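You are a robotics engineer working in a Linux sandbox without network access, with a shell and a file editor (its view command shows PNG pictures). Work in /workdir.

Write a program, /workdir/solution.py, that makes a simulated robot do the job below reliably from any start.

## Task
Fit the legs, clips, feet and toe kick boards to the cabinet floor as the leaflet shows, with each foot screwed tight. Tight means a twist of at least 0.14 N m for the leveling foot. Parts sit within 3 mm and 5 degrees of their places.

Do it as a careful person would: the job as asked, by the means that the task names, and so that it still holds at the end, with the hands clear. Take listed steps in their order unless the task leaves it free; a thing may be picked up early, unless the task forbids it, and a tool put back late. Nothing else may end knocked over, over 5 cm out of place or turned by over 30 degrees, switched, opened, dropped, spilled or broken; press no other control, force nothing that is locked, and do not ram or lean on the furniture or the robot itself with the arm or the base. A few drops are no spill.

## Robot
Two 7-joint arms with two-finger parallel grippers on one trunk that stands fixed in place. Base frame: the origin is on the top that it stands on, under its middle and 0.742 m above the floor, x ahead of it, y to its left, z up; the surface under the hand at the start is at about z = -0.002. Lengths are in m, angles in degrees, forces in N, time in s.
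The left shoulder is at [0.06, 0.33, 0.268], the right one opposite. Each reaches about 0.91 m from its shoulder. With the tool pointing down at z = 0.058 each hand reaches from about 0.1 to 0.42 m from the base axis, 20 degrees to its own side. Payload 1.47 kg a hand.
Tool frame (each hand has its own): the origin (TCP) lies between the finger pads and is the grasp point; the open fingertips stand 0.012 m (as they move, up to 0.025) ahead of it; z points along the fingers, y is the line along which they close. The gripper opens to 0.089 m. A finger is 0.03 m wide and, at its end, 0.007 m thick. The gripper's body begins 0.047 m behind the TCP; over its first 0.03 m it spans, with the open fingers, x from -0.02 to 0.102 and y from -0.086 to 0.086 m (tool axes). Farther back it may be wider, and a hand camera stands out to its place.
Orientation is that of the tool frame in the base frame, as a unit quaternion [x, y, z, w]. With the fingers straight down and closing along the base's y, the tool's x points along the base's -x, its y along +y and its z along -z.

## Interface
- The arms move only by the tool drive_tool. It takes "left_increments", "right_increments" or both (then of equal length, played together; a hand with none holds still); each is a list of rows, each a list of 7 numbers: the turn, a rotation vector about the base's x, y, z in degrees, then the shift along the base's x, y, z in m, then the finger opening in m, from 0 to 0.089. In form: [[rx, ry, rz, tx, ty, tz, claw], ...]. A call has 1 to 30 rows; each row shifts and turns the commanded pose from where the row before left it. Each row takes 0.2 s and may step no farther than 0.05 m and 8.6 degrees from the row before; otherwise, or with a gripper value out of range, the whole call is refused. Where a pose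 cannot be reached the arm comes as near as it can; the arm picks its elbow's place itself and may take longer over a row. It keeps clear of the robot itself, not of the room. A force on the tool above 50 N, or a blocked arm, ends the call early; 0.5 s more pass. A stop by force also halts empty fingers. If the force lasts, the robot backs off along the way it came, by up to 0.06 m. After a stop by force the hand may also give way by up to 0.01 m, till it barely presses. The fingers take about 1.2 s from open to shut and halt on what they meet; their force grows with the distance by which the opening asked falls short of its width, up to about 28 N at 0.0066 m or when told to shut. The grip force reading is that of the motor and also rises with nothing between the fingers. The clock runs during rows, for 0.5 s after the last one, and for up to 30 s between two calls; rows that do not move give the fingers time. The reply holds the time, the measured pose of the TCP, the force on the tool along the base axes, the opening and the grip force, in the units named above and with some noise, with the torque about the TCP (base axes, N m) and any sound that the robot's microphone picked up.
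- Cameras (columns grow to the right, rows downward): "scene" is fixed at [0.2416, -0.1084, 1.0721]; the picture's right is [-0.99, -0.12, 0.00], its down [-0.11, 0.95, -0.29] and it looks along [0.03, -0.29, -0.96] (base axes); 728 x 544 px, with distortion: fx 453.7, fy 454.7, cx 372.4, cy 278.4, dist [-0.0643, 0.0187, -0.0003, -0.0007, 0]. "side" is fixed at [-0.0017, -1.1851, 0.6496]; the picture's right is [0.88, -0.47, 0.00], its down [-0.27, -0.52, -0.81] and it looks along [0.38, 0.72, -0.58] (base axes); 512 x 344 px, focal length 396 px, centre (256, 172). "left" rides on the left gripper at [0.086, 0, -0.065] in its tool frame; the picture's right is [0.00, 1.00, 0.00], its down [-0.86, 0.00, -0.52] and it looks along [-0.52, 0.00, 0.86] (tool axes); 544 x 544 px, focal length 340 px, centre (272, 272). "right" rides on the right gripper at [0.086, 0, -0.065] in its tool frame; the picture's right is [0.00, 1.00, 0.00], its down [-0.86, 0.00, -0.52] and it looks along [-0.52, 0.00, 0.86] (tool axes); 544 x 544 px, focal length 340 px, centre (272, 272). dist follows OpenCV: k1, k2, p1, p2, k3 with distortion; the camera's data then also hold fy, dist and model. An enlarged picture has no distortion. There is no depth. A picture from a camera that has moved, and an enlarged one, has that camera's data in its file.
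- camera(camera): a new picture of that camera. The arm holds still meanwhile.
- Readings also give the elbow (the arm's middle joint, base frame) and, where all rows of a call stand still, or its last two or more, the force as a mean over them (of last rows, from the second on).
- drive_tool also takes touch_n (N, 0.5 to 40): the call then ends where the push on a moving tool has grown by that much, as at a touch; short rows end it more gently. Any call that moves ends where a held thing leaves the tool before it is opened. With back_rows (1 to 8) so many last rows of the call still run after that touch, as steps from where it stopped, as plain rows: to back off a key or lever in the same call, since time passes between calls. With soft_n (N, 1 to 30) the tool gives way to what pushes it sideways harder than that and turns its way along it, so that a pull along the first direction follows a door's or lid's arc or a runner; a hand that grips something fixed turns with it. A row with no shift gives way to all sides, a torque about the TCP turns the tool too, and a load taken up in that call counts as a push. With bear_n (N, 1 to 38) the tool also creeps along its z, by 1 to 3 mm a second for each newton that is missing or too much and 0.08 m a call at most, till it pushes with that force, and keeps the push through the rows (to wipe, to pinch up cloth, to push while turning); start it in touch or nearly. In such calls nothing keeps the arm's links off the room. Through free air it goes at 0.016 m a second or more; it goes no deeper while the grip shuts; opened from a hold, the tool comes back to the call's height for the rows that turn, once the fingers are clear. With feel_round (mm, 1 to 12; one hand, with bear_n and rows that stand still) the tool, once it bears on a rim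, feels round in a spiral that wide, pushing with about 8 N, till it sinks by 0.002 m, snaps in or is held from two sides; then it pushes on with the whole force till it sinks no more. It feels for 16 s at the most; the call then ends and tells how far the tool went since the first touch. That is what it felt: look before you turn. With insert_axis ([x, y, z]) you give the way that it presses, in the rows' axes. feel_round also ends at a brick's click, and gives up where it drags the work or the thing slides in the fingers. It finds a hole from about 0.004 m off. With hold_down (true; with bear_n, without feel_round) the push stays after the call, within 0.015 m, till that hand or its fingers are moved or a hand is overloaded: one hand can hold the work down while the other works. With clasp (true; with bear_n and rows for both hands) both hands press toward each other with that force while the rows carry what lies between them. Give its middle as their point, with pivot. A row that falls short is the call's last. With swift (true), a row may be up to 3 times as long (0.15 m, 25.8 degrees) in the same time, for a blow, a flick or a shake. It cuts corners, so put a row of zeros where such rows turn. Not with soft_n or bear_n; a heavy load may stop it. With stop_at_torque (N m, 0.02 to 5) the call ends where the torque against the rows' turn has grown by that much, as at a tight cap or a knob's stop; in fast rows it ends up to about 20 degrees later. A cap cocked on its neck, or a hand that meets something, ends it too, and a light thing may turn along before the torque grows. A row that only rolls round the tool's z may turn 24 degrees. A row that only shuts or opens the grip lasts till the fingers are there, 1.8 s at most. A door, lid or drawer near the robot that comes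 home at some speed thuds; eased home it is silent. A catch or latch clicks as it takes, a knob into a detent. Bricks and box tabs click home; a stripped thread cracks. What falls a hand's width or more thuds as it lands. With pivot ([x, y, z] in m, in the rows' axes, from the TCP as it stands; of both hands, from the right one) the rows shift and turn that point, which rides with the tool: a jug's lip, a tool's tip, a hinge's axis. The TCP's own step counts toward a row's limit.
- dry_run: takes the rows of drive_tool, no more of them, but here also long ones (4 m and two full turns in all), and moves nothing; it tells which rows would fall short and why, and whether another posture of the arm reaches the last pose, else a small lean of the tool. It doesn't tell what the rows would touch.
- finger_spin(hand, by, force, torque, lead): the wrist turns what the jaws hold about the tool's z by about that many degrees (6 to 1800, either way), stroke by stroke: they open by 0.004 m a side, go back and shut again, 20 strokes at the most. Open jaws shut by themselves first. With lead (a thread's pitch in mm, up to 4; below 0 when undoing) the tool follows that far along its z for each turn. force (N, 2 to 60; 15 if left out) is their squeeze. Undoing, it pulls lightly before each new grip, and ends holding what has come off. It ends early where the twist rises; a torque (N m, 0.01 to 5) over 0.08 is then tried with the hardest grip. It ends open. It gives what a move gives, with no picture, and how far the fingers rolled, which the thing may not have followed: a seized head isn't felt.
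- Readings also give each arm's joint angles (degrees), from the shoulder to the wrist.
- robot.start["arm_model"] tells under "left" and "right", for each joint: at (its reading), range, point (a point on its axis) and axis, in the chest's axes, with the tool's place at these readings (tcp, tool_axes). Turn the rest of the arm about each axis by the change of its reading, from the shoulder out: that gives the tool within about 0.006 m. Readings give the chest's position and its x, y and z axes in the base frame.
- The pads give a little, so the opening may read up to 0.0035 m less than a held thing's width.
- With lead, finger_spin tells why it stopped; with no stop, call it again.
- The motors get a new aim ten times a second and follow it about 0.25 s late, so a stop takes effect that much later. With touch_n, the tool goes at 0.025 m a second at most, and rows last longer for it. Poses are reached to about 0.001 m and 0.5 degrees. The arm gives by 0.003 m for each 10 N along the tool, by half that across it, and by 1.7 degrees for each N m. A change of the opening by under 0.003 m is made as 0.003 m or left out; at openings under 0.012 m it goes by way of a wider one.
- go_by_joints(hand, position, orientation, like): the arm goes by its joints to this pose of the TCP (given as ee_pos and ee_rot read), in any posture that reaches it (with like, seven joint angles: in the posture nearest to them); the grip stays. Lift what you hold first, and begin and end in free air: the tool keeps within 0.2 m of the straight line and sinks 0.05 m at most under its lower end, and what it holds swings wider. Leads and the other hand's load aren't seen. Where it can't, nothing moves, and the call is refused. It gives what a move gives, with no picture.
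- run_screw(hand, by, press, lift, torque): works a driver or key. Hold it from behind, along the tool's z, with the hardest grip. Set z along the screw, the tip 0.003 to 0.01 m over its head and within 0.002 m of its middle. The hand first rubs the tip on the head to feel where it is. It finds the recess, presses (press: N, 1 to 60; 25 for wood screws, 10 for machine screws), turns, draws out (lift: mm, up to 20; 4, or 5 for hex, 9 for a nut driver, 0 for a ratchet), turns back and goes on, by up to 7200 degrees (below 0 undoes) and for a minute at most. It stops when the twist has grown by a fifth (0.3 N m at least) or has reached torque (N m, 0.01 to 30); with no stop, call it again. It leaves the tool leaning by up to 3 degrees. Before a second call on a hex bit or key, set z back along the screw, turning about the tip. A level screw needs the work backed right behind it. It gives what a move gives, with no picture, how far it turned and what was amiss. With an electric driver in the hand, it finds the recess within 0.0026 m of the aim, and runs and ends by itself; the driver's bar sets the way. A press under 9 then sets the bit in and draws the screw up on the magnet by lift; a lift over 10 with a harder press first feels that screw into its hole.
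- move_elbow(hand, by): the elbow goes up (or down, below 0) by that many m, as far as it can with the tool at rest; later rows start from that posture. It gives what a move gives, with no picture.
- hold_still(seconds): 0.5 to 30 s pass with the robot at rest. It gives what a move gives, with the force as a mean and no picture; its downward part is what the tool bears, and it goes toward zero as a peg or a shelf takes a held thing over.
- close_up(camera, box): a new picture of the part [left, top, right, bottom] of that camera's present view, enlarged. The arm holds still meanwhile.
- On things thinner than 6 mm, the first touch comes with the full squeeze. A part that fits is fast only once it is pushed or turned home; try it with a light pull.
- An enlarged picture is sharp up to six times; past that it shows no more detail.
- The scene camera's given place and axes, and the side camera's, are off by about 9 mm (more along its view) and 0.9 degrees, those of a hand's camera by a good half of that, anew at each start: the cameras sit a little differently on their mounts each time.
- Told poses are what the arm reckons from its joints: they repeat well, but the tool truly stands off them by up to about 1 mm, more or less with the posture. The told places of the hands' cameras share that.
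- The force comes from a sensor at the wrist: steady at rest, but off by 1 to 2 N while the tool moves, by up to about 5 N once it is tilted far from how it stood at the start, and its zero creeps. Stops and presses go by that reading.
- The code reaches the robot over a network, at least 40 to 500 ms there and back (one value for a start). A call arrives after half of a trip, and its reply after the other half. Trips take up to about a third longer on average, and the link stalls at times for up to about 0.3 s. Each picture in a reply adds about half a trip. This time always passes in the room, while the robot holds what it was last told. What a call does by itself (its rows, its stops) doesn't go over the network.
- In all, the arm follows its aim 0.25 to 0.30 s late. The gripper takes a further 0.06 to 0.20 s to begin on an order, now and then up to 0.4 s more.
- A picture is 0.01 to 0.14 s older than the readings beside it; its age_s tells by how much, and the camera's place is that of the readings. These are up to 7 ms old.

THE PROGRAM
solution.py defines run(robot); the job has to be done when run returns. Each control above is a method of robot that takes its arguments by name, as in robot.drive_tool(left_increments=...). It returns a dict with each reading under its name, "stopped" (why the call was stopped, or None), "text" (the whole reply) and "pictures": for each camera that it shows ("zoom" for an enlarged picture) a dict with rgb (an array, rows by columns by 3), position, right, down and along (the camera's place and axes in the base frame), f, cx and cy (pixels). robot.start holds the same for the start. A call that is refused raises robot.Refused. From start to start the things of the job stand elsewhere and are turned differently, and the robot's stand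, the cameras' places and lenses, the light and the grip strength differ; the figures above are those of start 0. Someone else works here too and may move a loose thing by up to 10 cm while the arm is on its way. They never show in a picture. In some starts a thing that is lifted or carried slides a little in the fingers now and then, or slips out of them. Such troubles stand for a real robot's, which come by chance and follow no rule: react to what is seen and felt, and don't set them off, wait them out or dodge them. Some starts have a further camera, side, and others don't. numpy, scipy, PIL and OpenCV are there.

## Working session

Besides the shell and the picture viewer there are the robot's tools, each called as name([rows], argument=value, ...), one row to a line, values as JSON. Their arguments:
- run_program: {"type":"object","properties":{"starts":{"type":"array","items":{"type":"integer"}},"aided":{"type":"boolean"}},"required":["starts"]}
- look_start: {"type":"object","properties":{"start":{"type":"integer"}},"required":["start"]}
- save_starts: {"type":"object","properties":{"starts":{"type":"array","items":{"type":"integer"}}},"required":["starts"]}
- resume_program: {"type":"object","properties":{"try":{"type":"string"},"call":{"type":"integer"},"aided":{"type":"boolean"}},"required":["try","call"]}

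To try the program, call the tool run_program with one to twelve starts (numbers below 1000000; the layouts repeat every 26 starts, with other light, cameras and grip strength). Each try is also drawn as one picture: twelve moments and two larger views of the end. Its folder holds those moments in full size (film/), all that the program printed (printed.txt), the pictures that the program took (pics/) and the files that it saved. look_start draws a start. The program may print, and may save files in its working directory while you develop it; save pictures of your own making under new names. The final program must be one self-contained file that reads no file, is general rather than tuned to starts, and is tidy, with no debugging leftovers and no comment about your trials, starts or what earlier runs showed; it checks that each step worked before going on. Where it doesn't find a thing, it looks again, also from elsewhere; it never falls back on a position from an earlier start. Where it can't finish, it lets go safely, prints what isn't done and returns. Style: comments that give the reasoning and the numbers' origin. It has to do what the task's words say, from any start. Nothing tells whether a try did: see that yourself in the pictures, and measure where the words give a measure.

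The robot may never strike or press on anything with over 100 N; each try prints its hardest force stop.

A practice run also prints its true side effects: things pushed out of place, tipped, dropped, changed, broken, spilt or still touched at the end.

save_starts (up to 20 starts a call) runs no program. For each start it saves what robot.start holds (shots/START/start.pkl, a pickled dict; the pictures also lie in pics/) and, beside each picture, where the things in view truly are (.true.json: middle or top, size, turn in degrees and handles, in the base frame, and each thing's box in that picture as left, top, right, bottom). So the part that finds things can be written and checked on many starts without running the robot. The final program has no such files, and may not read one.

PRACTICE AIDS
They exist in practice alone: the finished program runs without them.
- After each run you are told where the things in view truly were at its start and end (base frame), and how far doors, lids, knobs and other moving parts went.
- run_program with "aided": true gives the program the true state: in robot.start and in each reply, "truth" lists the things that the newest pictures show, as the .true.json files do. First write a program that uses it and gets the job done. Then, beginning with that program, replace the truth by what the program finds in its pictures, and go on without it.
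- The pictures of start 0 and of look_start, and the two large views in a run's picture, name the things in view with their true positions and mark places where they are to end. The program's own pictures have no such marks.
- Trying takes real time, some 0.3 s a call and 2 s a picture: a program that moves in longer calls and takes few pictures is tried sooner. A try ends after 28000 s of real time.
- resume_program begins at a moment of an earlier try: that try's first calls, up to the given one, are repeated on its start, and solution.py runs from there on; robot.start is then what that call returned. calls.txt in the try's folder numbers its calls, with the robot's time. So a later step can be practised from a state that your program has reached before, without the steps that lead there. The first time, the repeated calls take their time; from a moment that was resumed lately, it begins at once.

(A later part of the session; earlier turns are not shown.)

run_program(starts=[110,105,115,154,113,106,107,111,116,121], aided=true)

```text
start 110: the program ran to its end; ended at 1466 s after 741 calls; force stops 0; side effects: none; picture: runs/037_start110/film.png
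truly, at the start (base frame, m): cabinet floor middle [0.373, -0.313, 0.012], turned -85.0 degrees; cabinet leg middle [0.145, -0.06, 0.035], turned -62.0 degrees; toe kick clip middle [0.221, -0.796, -0.001], turned -30.0 degrees; cabinet leg middle [0.279, 0.089, 0.035], turned -28.0 degrees; toe kick clip middle [0.316, -0.742, -0.001], turned 140.0 degrees; cabinet leg middle [0.087, -0.238, 0.035], turned -145.0 degrees; toe kick clip middle [0.133, -0.522, -0.001], turned -101.0 degrees; cabinet leg middle [0.096, -0.132, 0.035], turned 118.0 degrees; toe kick clip middle [0.435, -0.787, -0.001], turned 68.0 degrees; toe kick board middle [0.339, -0.15, 0.042], turned -173.0 degrees; toe kick board middle [0.38, -0.555, 0.042], turned -3.0 degrees; leveling foot middle [0.147, -0.447, 0.01], turned -112.0 degrees; leveling foot middle [0.456, -0.709, 0.01], turned 97.0 degrees; leveling foot middle [0.16, -0.717, 0.01], turned 25.0 degrees; leveling foot middle [0.491, -0.627, 0.015], turned -85.0 degrees; leaflet middle [0.588, -0.116, 0.125], turned 95.0 degrees
truly, at the end (base frame, m): cabinet floor middle [0.375, -0.312, 0.012], turned -85.0 degrees; cabinet leg middle [0.434, -0.398, 0.056], turned 5.0 degrees; toe kick clip middle [0.306, -0.228, 0.039], turned 95.0 degrees; cabinet leg middle [0.331, -0.406, 0.056], turned 4.0 degrees; toe kick clip middle [0.444, -0.397, 0.039], turned 95.0 degrees; cabinet leg middle [0.316, -0.227, 0.056], turned -175.0 degrees; toe kick clip middle [0.43, -0.218, 0.039], turned 93.0 degrees; cabinet leg middle [0.419, -0.218, 0.056], turned -177.0 degrees; toe kick clip middle [0.32, -0.407, 0.039], turned -85.0 degrees; toe kick board middle [0.283, -0.319, 0.055], turned -85.0 degrees; toe kick board middle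 [0.469, -0.305, 0.055], turned 95.0 degrees; leveling foot middle [0.434, -0.398, 0.095], turned -6.0 degrees; leveling foot middle [0.419, -0.218, 0.095], turned 140.0 degrees; leveling foot middle [0.331, -0.406, 0.095], turned 115.0 degrees; leveling foot middle [0.316, -0.227, 0.095], turned -130.0 degrees
All parts are fitted.

start 105: the program ran to its end; ended at 1760 s after 834 calls; force stops 0; side effects: none; picture: runs/037_start105/film.png
truly, at the start (base frame, m): cabinet floor middle [0.274, -0.309, 0.013], turned -3.0 degrees; cabinet leg middle [0.302, 0.004, 0.036], turned -173.0 degrees; toe kick clip middle [0.263, -0.684, 0.001], turned 4.0 degrees; cabinet leg middle [0.102, 0.011, 0.036], turned -59.0 degrees; toe kick clip middle [0.493, -0.669, 0.001], turned -75.0 degrees; cabinet leg middle [0.054, -0.211, 0.036], turned 177.0 degrees; toe kick clip middle [0.198, -0.651, 0.001], turned 11.0 degrees; cabinet leg middle [0.465, -0.252, 0.036], turned 105.0 degrees; toe kick clip middle [0.189, -0.767, 0.001], turned -50.0 degrees; toe kick board middle [0.272, -0.137, 0.044], turned -172.0 degrees; toe kick board middle [0.373, -0.493, 0.044], turned 14.0 degrees; leveling foot middle [0.505, -0.607, 0.008], turned -108.0 degrees; leveling foot middle [0.195, -0.501, 0.011], turned 165.0 degrees; leveling foot middle [0.355, -0.658, 0.011], turned 85.0 degrees; leveling foot middle [0.451, -0.744, 0.011], turned 77.0 degrees; leaflet middle [0.583, -0.062, 0.126], turned 96.0 degrees
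truly, at the end (base frame, m): cabinet floor middle [0.303, -0.332, 0.013], turned -4.0 degrees; cabinet leg middle [0.396, -0.286, 0.057], turned -5.0 degrees; toe kick clip middle [0.397, -0.276, 0.04], turned 174.0 degrees; cabinet leg middle [0.389, -0.39, 0.057], turned 86.0 degrees; toe kick clip middle [0.209, -0.389, 0.04], turned -4.0 degrees; cabinet leg middle [0.216, -0.274, 0.057], turned 174.0 degrees; toe kick clip middle [0.217, -0.264, 0.04], turned 175.0 degrees; cabinet leg middle [0.21, -0.378, 0.057], turned 176.0 degrees; toe kick clip middle [0.389, -0.401, 0.04], turned -4.0 degrees; toe kick board middle [0.259, -0.082, 0.017], turned -172.0 degrees; toe kick board middle [0.296, -0.426, 0.057], turned -4.0 degrees; leveling foot middle [0.396, -0.286, 0.096], turned -13.0 degrees; leveling foot middle [0.216, -0.274, 0.096], turned 6.0 degrees; leveling foot middle [0.389, -0.39, 0.096], turned -58.0 degrees; leveling foot middle [0.21, -0.378, 0.096], turned 68.0 degrees
Not fitted: board (1 of them).

start 115: the program ran to its end; ended at 1571 s after 710 calls; force stops 1, the hardest at 54 N; side effects: none; picture: runs/037_start115/film.png
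truly, at the start (base frame, m): cabinet floor middle [0.313, -0.028, 0.011], turned -81.0 degrees; cabinet leg middle [0.073, 0.059, 0.034], turned -161.0 degrees; toe kick clip middle [0.147, -0.419, -0.002], turned -46.0 degrees; cabinet leg middle [0.192, 0.234, 0.034], turned 36.0 degrees; toe kick clip middle [0.131, -0.498, -0.002], turned -83.0 degrees; cabinet leg middle [0.288, 0.409, 0.034], turned -116.0 degrees; toe kick clip middle [0.41, -0.476, -0.002], turned -64.0 degrees; cabinet leg middle [0.326, 0.25, 0.034], turned 170.0 degrees; toe kick clip middle [0.454, -0.391, -0.002], turned -8.0 degrees; toe kick board middle [0.295, 0.148, 0.041], turned -179.0 degrees; toe kick board middle [0.353, -0.219, 0.041], turned 5.0 degrees; leveling foot middle [0.312, -0.435, 0.009], turned 9.0 degrees; leveling foot middle [0.153, -0.183, 0.009], turned 3.0 degrees; leveling foot middle [0.289, -0.508, 0.009], turned 120.0 degrees; leveling foot middle [0.373, -0.362, 0.006], turned -67.0 degrees; leaflet middle [0.566, 0.196, 0.124], turned 95.0 degrees
truly, at the end (base frame, m): cabinet floor middle [0.313, -0.028, 0.011], turned -81.0 degrees; cabinet leg middle [0.378, -0.109, 0.055], turned 9.0 degrees; toe kick clip middle [0.238, 0.051, 0.037], turned -81.0 degrees; cabinet leg middle [0.275, -0.125, 0.055], turned 9.0 degrees; toe kick clip middle [0.389, -0.107, 0.037], turned 98.0 degrees; cabinet leg middle [0.351, 0.069, 0.055], turned -81.0 degrees; toe kick clip middle [0.265, -0.127, 0.037], turned -81.0 degrees; cabinet leg middle [0.248, 0.053, 0.055], turned -170.0 degrees; toe kick clip middle [0.361, 0.071, 0.037], turned 99.0 degrees; toe kick board middle [0.406, -0.012, 0.054], turned 99.0 degrees; toe kick board middle [0.22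, -0.044, 0.054], turned -81.0 degrees; leveling foot middle [0.351, 0.069, 0.094], turned 105.0 degrees; leveling foot middle [0.378, -0.109, 0.094], turned -10.0 degrees; leveling foot middle [0.275, -0.125, 0.094], turned -158.0 degrees; leveling foot middle [0.248, 0.053, 0.094], turned -157.0 degrees; short brown tile middle [0.215, 0.623, -0.004], turned -84.0 degrees
All parts are fitted.

start 154: the program ran to its end; ended at 2036 s after 1033 calls; force stops 0; side effects: none; picture: runs/037_start154/film.png
truly, at the start (base frame, m): cabinet floor middle [0.282, -0.418, 0.013], turned 94.0 degrees; cabinet leg middle [0.214, -0.074, 0.036], turned -141.0 degrees; toe kick clip middle [-0.013, -0.788, 0.0], turned 152.0 degrees; cabinet leg middle [0.351, 0.007, 0.036], turned 68.0 degrees; toe kick clip middle [0.258, -0.788, 0.0], turned -22.0 degrees; cabinet leg middle [0.146, -0.114, 0.036], turned -166.0 degrees; toe kick clip middle [0.084, -0.664, 0.0], turned 3.0 degrees; cabinet leg middle [0.318, -0.091, 0.036], turned 169.0 degrees; toe kick clip middle [0.344, -0.879, 0.0], turned 60.0 degrees; toe kick board middle [0.281, -0.215, 0.043], turned 170.0 degrees; toe kick board middle [0.272, -0.596, 0.043], turned -6.0 degrees; leveling foot middle [0.226, -0.7, 0.016], turned -103.0 degrees; leveling foot middle [0.221, -0.87, 0.011], turned -57.0 degrees; leveling foot middle [-0.001, -0.604, 0.011], turned 2.0 degrees; leveling foot middle [0.315, -0.669, 0.008], turned -153.0 degrees; leaflet middle [0.561, -0.23, 0.126], turned 84.0 degrees
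truly, at the end (base frame, m): cabinet floor middle [0.286, -0.432, 0.013], turned 94.0 degrees; cabinet leg middle [0.344, -0.518, 0.057], turned -86.0 degrees; toe kick clip middle [0.342, -0.337, 0.04], turned 93.0 degrees; cabinet leg middle [0.228, -0.345, 0.057], turned 92.0 degrees; toe kick clip middle [0.23, -0.525, 0.039], turned -88.0 degrees; cabinet leg middle [0.332, -0.338, 0.057], turned -177.0 degrees; toe kick clip middle [0.355, -0.517, 0.039], turned 94.0 degrees; cabinet leg middle [0.24, -0.525, 0.057], turned -178.0 degrees; toe kick clip middle [0.218, -0.346, 0.039], turned -87.0 degrees; toe kick board middle [0.271, -0.144, 0.015], turned -117.0 degrees; toe kick board middle [0.379, -0.424, 0.056], turned 94.0 degrees; leveling foot middle [0.344, -0.518, 0.096], turned 3.0 degrees; leveling foot middle [0.24, -0.525, 0.096], turned -165.0 degrees; leveling foot middle [0.228, -0.345, 0.096], turned -154.0 degrees; leveling foot middle [0.332, -0.338, 0.096], turned 58.0 degrees; foot holder middle [0.261, -0.702, 0.006], turned -96.0 degrees
Not fitted: board (1 of them).

start 113: the program ran to its end; ended at 2012 s after 1000 calls; force stops 0; side effects: none; picture: runs/037_start113/film.png
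truly, at the start (base frame, m): cabinet floor middle [0.327, 0.033, 0.013], turned -89.0 degrees; cabinet leg middle [0.093, -0.027, 0.036], turned -45.0 degrees; toe kick clip middle [0.115, -0.218, 0.001], turned -63.0 degrees; cabinet leg middle [0.202, 0.351, 0.036], turned 89.0 degrees; toe kick clip middle [0.365, -0.418, 0.001], turned 90.0 degrees; cabinet leg middle [0.323, 0.476, 0.036], turned -90.0 degrees; toe kick clip middle [0.323, -0.324, 0.001], turned 97.0 degrees; cabinet leg middle [0.133, 0.185, 0.036], turned -6.0 degrees; toe kick clip middle [0.202, -0.398, 0.001], turned 119.0 degrees; toe kick board middle [0.342, 0.257, 0.044], turned 178.0 degrees; toe kick board middle [0.329, -0.164, 0.044], turned 3.0 degrees; leveling foot middle [0.127, -0.103, 0.011], turned 0.0 degrees; leveling foot middle [0.448, -0.419, 0.011], turned -50.0 degrees; leveling foot middle [0.382, -0.26, 0.016], turned -89.0 degrees; leveling foot middle [0.447, -0.196, 0.016], turned -176.0 degrees; leaflet middle [0.606, -0.208, 0.126], turned -85.0 degrees
truly, at the end (base frame, m): cabinet floor middle [0.33, 0.033, 0.013], turned -89.0 degrees; cabinet leg middle [0.383, -0.056, 0.057], turned -89.0 degrees; toe kick clip middle [0.391, 0.124, 0.04], turned 91.0 degrees; cabinet leg middle [0.381, 0.124, 0.057], turned -178.0 degrees; toe kick clip middle [0.394, -0.056, 0.042], turned 91.0 degrees; cabinet leg middle [0.279, -0.058, 0.057], turned -1.0 degrees; toe kick clip middle [0.266, 0.122, 0.04], turned -91.0 degrees; cabinet leg middle [0.276, 0.122, 0.057], turned -90.0 degrees; toe kick clip middle [0.268, -0.058, 0.04], turned -91.0 degrees; toe kick board middle [0.323, 0.267, 0.01], turned -152.0 degrees; toe kick board middle [0.425, 0.035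, 0.057], turned 91.0 degrees; leveling foot middle [0.381, 0.124, 0.097], turned 86.0 degrees; leveling foot middle [0.383, -0.056, 0.097], turned 38.0 degrees; leveling foot middle [0.279, -0.058, 0.097], turned 15.0 degrees; leveling foot middle [0.276, 0.122, 0.097], turned -3.0 degrees
Not fitted: board (1 of them).

start 106: the program ran to its end; ended at 2464 s after 1272 calls; force stops 0; side effects: none; picture: runs/037_start106/film.png
truly, at the start (base frame, m): cabinet floor middle [0.369, -0.144, 0.019], turned -88.0 degrees; cabinet leg middle [0.155, 0.224, 0.042], turned -50.0 degrees; toe kick clip middle [0.357, -0.544, 0.006], turned -15.0 degrees; cabinet leg middle [0.087, 0.058, 0.042], turned 39.0 degrees; toe kick clip middle [0.195, -0.342, 0.006], turned 5.0 degrees; cabinet leg middle [0.351, 0.222, 0.042], turned -164.0 degrees; toe kick clip middle [0.449, -0.585, 0.006], turned 111.0 degrees; cabinet leg middle [0.438, 0.213, 0.042], turned 113.0 degrees; toe kick clip middle [0.5, -0.494, 0.006], turned 11.0 degrees; toe kick board middle [0.333, 0.09, 0.049], turned 170.0 degrees; toe kick board middle [0.371, -0.312, 0.049], turned 5.0 degrees; leveling foot middle [0.214, -0.55, 0.017], turned -36.0 degrees; leveling foot middle [0.187, -0.109, 0.017], turned -137.0 degrees; leveling foot middle [0.412, -0.367, 0.021], turned 5.0 degrees; leveling foot middle [0.494, -0.41, 0.022], turned -84.0 degrees; leaflet middle [0.584, 0.102, 0.132], turned 95.0 degrees
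truly, at the end (base frame, m): cabinet floor middle [0.37, -0.143, 0.019], turned -88.0 degrees; cabinet leg middle [0.321, -0.235, 0.063], turned -178.0 degrees; toe kick clip middle [0.436, -0.23, 0.045], turned 92.0 degrees; cabinet leg middle [0.425, -0.231, 0.063], turned 92.0 degrees; toe kick clip middle [0.43, -0.051, 0.045], turned -89.0 degrees; cabinet leg middle [0.419, -0.051, 0.063], turned -179.0 degrees; toe kick clip middle [0.305, -0.055, 0.045], turned -90.0 degrees; cabinet leg middle [0.315, -0.055, 0.063], turned 90.0 degrees; toe kick clip middle [0.311, -0.235, 0.046], turned -88.0 degrees; toe kick board middle [0.464, -0.139, 0.062], turned 92.0 degrees; toe kick board middle [0.321, -0.36, 0.018], turned -5.0 degrees; leveling foot middle [0.419, -0.051, 0.102], turned 141.0 degrees; leveling foot middle [0.425, -0.231, 0.102], turned -6.0 degrees; leveling foot middle [0.315, -0.055, 0.102], turned -109.0 degrees; leveling foot middle [0.321, -0.235, 0.102], turned -75.0 degrees; short brown tile middle [0.176, 0.524, 0.004], turned -88.0 degrees
Not fitted: board (1 of them).

start 107: the program ran to its end; ended at 1417 s after 655 calls; force stops 0; side effects: none; picture: runs/037_start107/film.png
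truly, at the start (base frame, m): cabinet floor middle [0.359, -0.209, 0.014], turned -91.0 degrees; cabinet leg middle [0.18, -0.141, 0.037], turned -175.0 degrees; toe kick clip middle [0.192, -0.62, 0.002], turned 81.0 degrees; cabinet leg middle [0.093, -0.131, 0.037], turned -32.0 degrees; toe kick clip middle [0.171, -0.301, 0.002], turned 94.0 degrees; cabinet leg middle [0.314, 0.187, 0.037], turned 39.0 degrees; toe kick clip middle [0.301, -0.672, 0.002], turned 111.0 degrees; cabinet leg middle [0.086, 0.098, 0.037], turned 170.0 degrees; toe kick clip middle [0.275, -0.596, 0.002], turned -99.0 degrees; toe kick board middle [0.314, 0.017, 0.045], turned -165.0 degrees; toe kick board middle [0.359, -0.404, 0.045], turned -2.0 degrees; leveling foot middle [0.076, -0.458, 0.012], turned -165.0 degrees; leveling foot middle [0.47, -0.598, 0.012], turned -12.0 degrees; leveling foot middle [0.189, -0.479, 0.012], turned 92.0 degrees; leveling foot middle [0.473, -0.496, 0.017], turned -83.0 degrees; leaflet middle [0.589, 0.001, 0.127], turned 93.0 degrees
truly, at the end (base frame, m): cabinet floor middle [0.356, -0.16, 0.014], turned -91.0 degrees; cabinet leg middle [0.304, -0.07, 0.058], turned -1.0 degrees; toe kick clip middle [0.294, -0.07, 0.041], turned -91.0 degrees; cabinet leg middle [0.302, -0.25, 0.058], turned -2.0 degrees; toe kick clip middle [0.417, -0.251, 0.041], turned 88.0 degrees; cabinet leg middle [0.409, -0.071, 0.058], turned 88.0 degrees; toe kick clip middle [0.419, -0.071, 0.041], turned 88.0 degrees; cabinet leg middle [0.407, -0.251, 0.058], turned 178.0 degrees; toe kick clip middle [0.292, -0.249, 0.041], turned -92.0 degrees; toe kick board middle [0.311, 0.027, 0.046], turned -165.0 degrees; toe kick board middle [0.359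, -0.405, 0.045], turned -2.0 degrees; leveling foot middle [0.407, -0.251, 0.097], turned 96.0 degrees; leveling foot middle [0.409, -0.071, 0.097], turned -8.0 degrees; leveling foot middle [0.302, -0.25, 0.097], turned -76.0 degrees; leveling foot middle [0.473, -0.496, 0.017], turned -83.0 degrees
Not fitted: foot (1 of them), board (2 of them).

start 111: the program ran to its end; ended at 1861 s after 772 calls; force stops 0; side effects: none; picture: runs/037_start111/film.png
truly, at the start (base frame, m): cabinet floor middle [0.335, -0.095, 0.015], turned -86.0 degrees; cabinet leg middle [0.16, -0.141, 0.038], turned -57.0 degrees; toe kick clip middle [0.341, -0.548, 0.003], turned -170.0 degrees; cabinet leg middle [0.336, 0.173, 0.038], turned 120.0 degrees; toe kick clip middle [0.214, -0.534, 0.003], turned -49.0 degrees; cabinet leg middle [0.339, 0.247, 0.038], turned 132.0 degrees; toe kick clip middle [0.408, -0.53, 0.003], turned 101.0 degrees; cabinet leg middle [0.151, 0.139, 0.038], turned -25.0 degrees; toe kick clip middle [0.481, -0.458, 0.003], turned -2.0 degrees; toe kick board middle [0.314, 0.1, 0.046], turned -176.0 degrees; toe kick board middle [0.301, -0.28, 0.046], turned 12.0 degrees; leveling foot middle [0.095, -0.52, 0.013], turned -91.0 degrees; leveling foot middle [0.416, -0.456, 0.013], turned 4.0 degrees; leveling foot middle [0.167, -0.412, 0.011], turned -34.0 degrees; leveling foot middle [0.421, -0.391, 0.018], turned -84.0 degrees; leaflet middle [0.559, 0.123, 0.128], turned 97.0 degrees
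truly, at the end (base frame, m): cabinet floor middle [0.335, -0.096, 0.015], turned -86.0 degrees; cabinet leg middle [0.278, -0.011, 0.06], turned 94.0 degrees; toe kick clip middle [0.391, -0.003, 0.042], turned 92.0 degrees; cabinet leg middle [0.393, -0.183, 0.059], turned 93.0 degrees; toe kick clip middle [0.404, -0.182, 0.042], turned 93.0 degrees; cabinet leg middle [0.29, -0.19, 0.06], turned -176.0 degrees; toe kick clip middle [0.267, -0.011, 0.043], turned 94.0 degrees; cabinet leg middle [0.381, -0.003, 0.059], turned -88.0 degrees; toe kick clip middle [0.279, -0.191, 0.043], turned -86.0 degrees; toe kick board middle [0.429, -0.09, 0.059], turned 94.0 degrees; toe kick board middle [0.15, -0.099, 0.019], turned -70.0 degrees; leveling foot middle [0.291, -0.19, 0.099], turned 45.0 degrees; leveling foot middle [0.381, -0.003, 0.099], turned -23.0 degrees; leveling foot middle [0.279, -0.011, 0.099], turned 74.0 degrees; leveling foot middle [0.393, -0.183, 0.099], turned -177.0 degrees; short brown tile middle [0.14, 0.533, 0.001], turned -86.0 degrees
Not fitted: board (1 of them).

start 116: the program ran to its end; ended at 1847 s after 945 calls; force stops 0; side effects: none; picture: runs/037_start116/film.png
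truly, at the start (base frame, m): cabinet floor middle [0.342, -0.355, 0.017], turned -83.0 degrees; cabinet leg middle [0.147, -0.269, 0.04], turned -149.0 degrees; toe kick clip middle [0.115, -0.593, 0.005], turned 12.0 degrees; cabinet leg middle [0.301, 0.075, 0.04], turned -73.0 degrees; toe kick clip middle [0.347, -0.772, 0.005], turned -12.0 degrees; cabinet leg middle [0.231, -0.043, 0.04], turned -93.0 degrees; toe kick clip middle [0.407, -0.718, 0.005], turned 7.0 degrees; cabinet leg middle [0.08, -0.141, 0.04], turned -155.0 degrees; toe kick clip middle [0.483, -0.695, 0.005], turned -10.0 degrees; toe kick board middle [0.288, -0.15, 0.048], turned 180.0 degrees; toe kick board middle [0.346, -0.53, 0.048], turned 9.0 degrees; leveling foot middle [0.179, -0.451, 0.015], turned -44.0 degrees; leveling foot middle [0.475, -0.788, 0.015], turned 90.0 degrees; leveling foot middle [0.139, -0.814, 0.015], turned 34.0 degrees; leveling foot middle [0.264, -0.768, 0.015], turned 29.0 degrees; leaflet middle [0.568, -0.106, 0.13], turned 96.0 degrees
truly, at the end (base frame, m): cabinet floor middle [0.344, -0.356, 0.017], turned -83.0 degrees; cabinet leg middle [0.303, -0.452, 0.061], turned -85.0 degrees; toe kick clip middle [0.271, -0.274, 0.044], turned -85.0 degrees; cabinet leg middle [0.282, -0.273, 0.061], turned 5.0 degrees; toe kick clip middle [0.417, -0.438, 0.044], turned 97.0 degrees; cabinet leg middle [0.383, -0.261, 0.062], turned -83.0 degrees; toe kick clip middle [0.394, -0.26, 0.045], turned 97.0 degrees; cabinet leg middle [0.407, -0.439, 0.061], turned -173.0 degrees; toe kick clip middle [0.293, -0.453, 0.045], turned -84.0 degrees; toe kick board middle [0.483, -0.338, 0.05], turned 99.0 degrees; toe kick board middle [0.489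, -0.412, 0.025], turned 93.0 degrees; leveling foot middle [0.407, -0.439, 0.1], turned 48.0 degrees; leveling foot middle [0.381, -0.261, 0.101], turned 168.0 degrees; leveling foot middle [0.282, -0.273, 0.1], turned 34.0 degrees; leveling foot middle [0.303, -0.452, 0.1], turned 119.0 degrees
Not fitted: board (2 of them).

start 121: the program ran to its end; ended at 1628 s after 825 calls; force stops 0; side effects: none; picture: runs/037_start121/film.png
truly, at the start (base frame, m): cabinet floor middle [0.297, -0.338, 0.011], turned -5.0 degrees; cabinet leg middle [0.216, -0.046, 0.034], turned 12.0 degrees; toe kick clip middle [0.446, -0.765, -0.001], turned -12.0 degrees; cabinet leg middle [0.198, -0.16, 0.034], turned -104.0 degrees; toe kick clip middle [0.276, -0.78, -0.001], turned 81.0 degrees; cabinet leg middle [0.318, -0.027, 0.034], turned -140.0 degrees; toe kick clip middle [0.368, -0.716, -0.001], turned 7.0 degrees; cabinet leg middle [0.415, -0.063, 0.034], turned -74.0 degrees; toe kick clip middle [0.294, -0.703, -0.001], turned 174.0 degrees; toe kick board middle [0.294, 0.096, 0.037], turned -26.0 degrees; toe kick board middle [0.318, -0.538, 0.042], turned -4.0 degrees; leveling foot middle [0.159, -0.726, 0.009], turned 16.0 degrees; leveling foot middle [0.074, -0.657, 0.009], turned -131.0 degrees; leveling foot middle [0.439, -0.653, 0.007], turned 74.0 degrees; leveling foot middle [0.057, -0.462, 0.009], turned -170.0 degrees; leaflet middle [0.559, -0.106, 0.124], turned 93.0 degrees
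truly, at the end (base frame, m): cabinet floor middle [0.308, -0.337, 0.011], turned -5.0 degrees; cabinet leg middle [0.214, -0.381, 0.055], turned 84.0 degrees; toe kick clip middle [0.403, -0.283, 0.038], turned 174.0 degrees; cabinet leg middle [0.393, -0.397, 0.055], turned -6.0 degrees; toe kick clip middle [0.392, -0.408, 0.038], turned -6.0 degrees; cabinet leg middle [0.223, -0.277, 0.055], turned 84.0 degrees; toe kick clip middle [0.213, -0.392, 0.038], turned -6.0 degrees; cabinet leg middle [0.402, -0.293, 0.055], turned -6.0 degrees; toe kick clip middle [0.224, -0.267, 0.038], turned 174.0 degrees; toe kick board middle [0.316, -0.243, 0.055], turned 175.0 degrees; toe kick board middle [0.299, -0.431, 0.055], turned -5.0 degrees; leveling foot middle [0.402, -0.293, 0.095], turned -176.0 degrees; leveling foot middle [0.214, -0.381, 0.095], turned -142.0 degrees; leveling foot middle [0.223, -0.277, 0.095], turned -9.0 degrees; leveling foot middle [0.393, -0.397, 0.095], turned -93.0 degrees
All parts are fitted.
```

```bash
cd /workdir && ls && wc -l src/* && cat dev/ls.sh dev/ev.sh dev/lg.sh
```

```text
dev
pics
runs
shots
solution.py
src
start0
v
    27 src/00_head.py
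   111 src/10_geometry.py
   158 src/20_arm.py
   207 src/30_parts.py
   300 src/40_vision.py
   219 src/45_scene.py
   232 src/50_motion.py
   170 src/60_looking.py
   272 src/70_grips.py
   270 src/80_fitting.py
    98 src/90_job.py
  2064 total
#!/bin/bash
# ls.sh RUN : short account of each start
for d in /workdir/runs/$1_start*; do echo "--- $(basename $d) $(tail -n1 $d/log.txt)"; grep -c "== fit_part" $d/log.txt | tr '\n' ' '; grep "SETBACK\|REFUSED\|Error\| fe[0-9]\|refresh.*\[" $d/log.txt | sed 's/d1(0.0 0.0 0.0 0.0)//' | cut -c1-${W:-150} | head -${N:-8}; tail -n1 $d/printed.txt | cut -c1-150; done
#!/bin/bash
# ev.sh 035_115 [from to]: steps and setbacks only
awk -v a=${2:-0} -v b=${3:-99999} '$1>=a && $1<=b' /workdir/runs/${1/_/_start}/log.txt | grep "== [fms][iol]\|== set_down\|SETBACK\|refresh" | grep -v "SETBACK go_by" | sed 's/  */ /g; s/\.[0-9]//g; s/!! SETBACK/!!/' | cut -d' ' -f2,4- | cut -c1-${W:-140}
#!/bin/bash
# lg.sh 029_11 from to
awk -v a=$2 -v b=$3 '$1>=a && $1<=b' /workdir/runs/${1/_/_start}/log.txt | sed 's/  */ /g; s/STOP stopped in row \([0-9]*\) ([a-z]* hand): /S\1 /; s/the force on the tool change.*//; s/-0\.0 /0 /g; s/\b0\.0 /0 /g' | cut -d' ' -f2,4- | cut -c1-${W:-140}
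```

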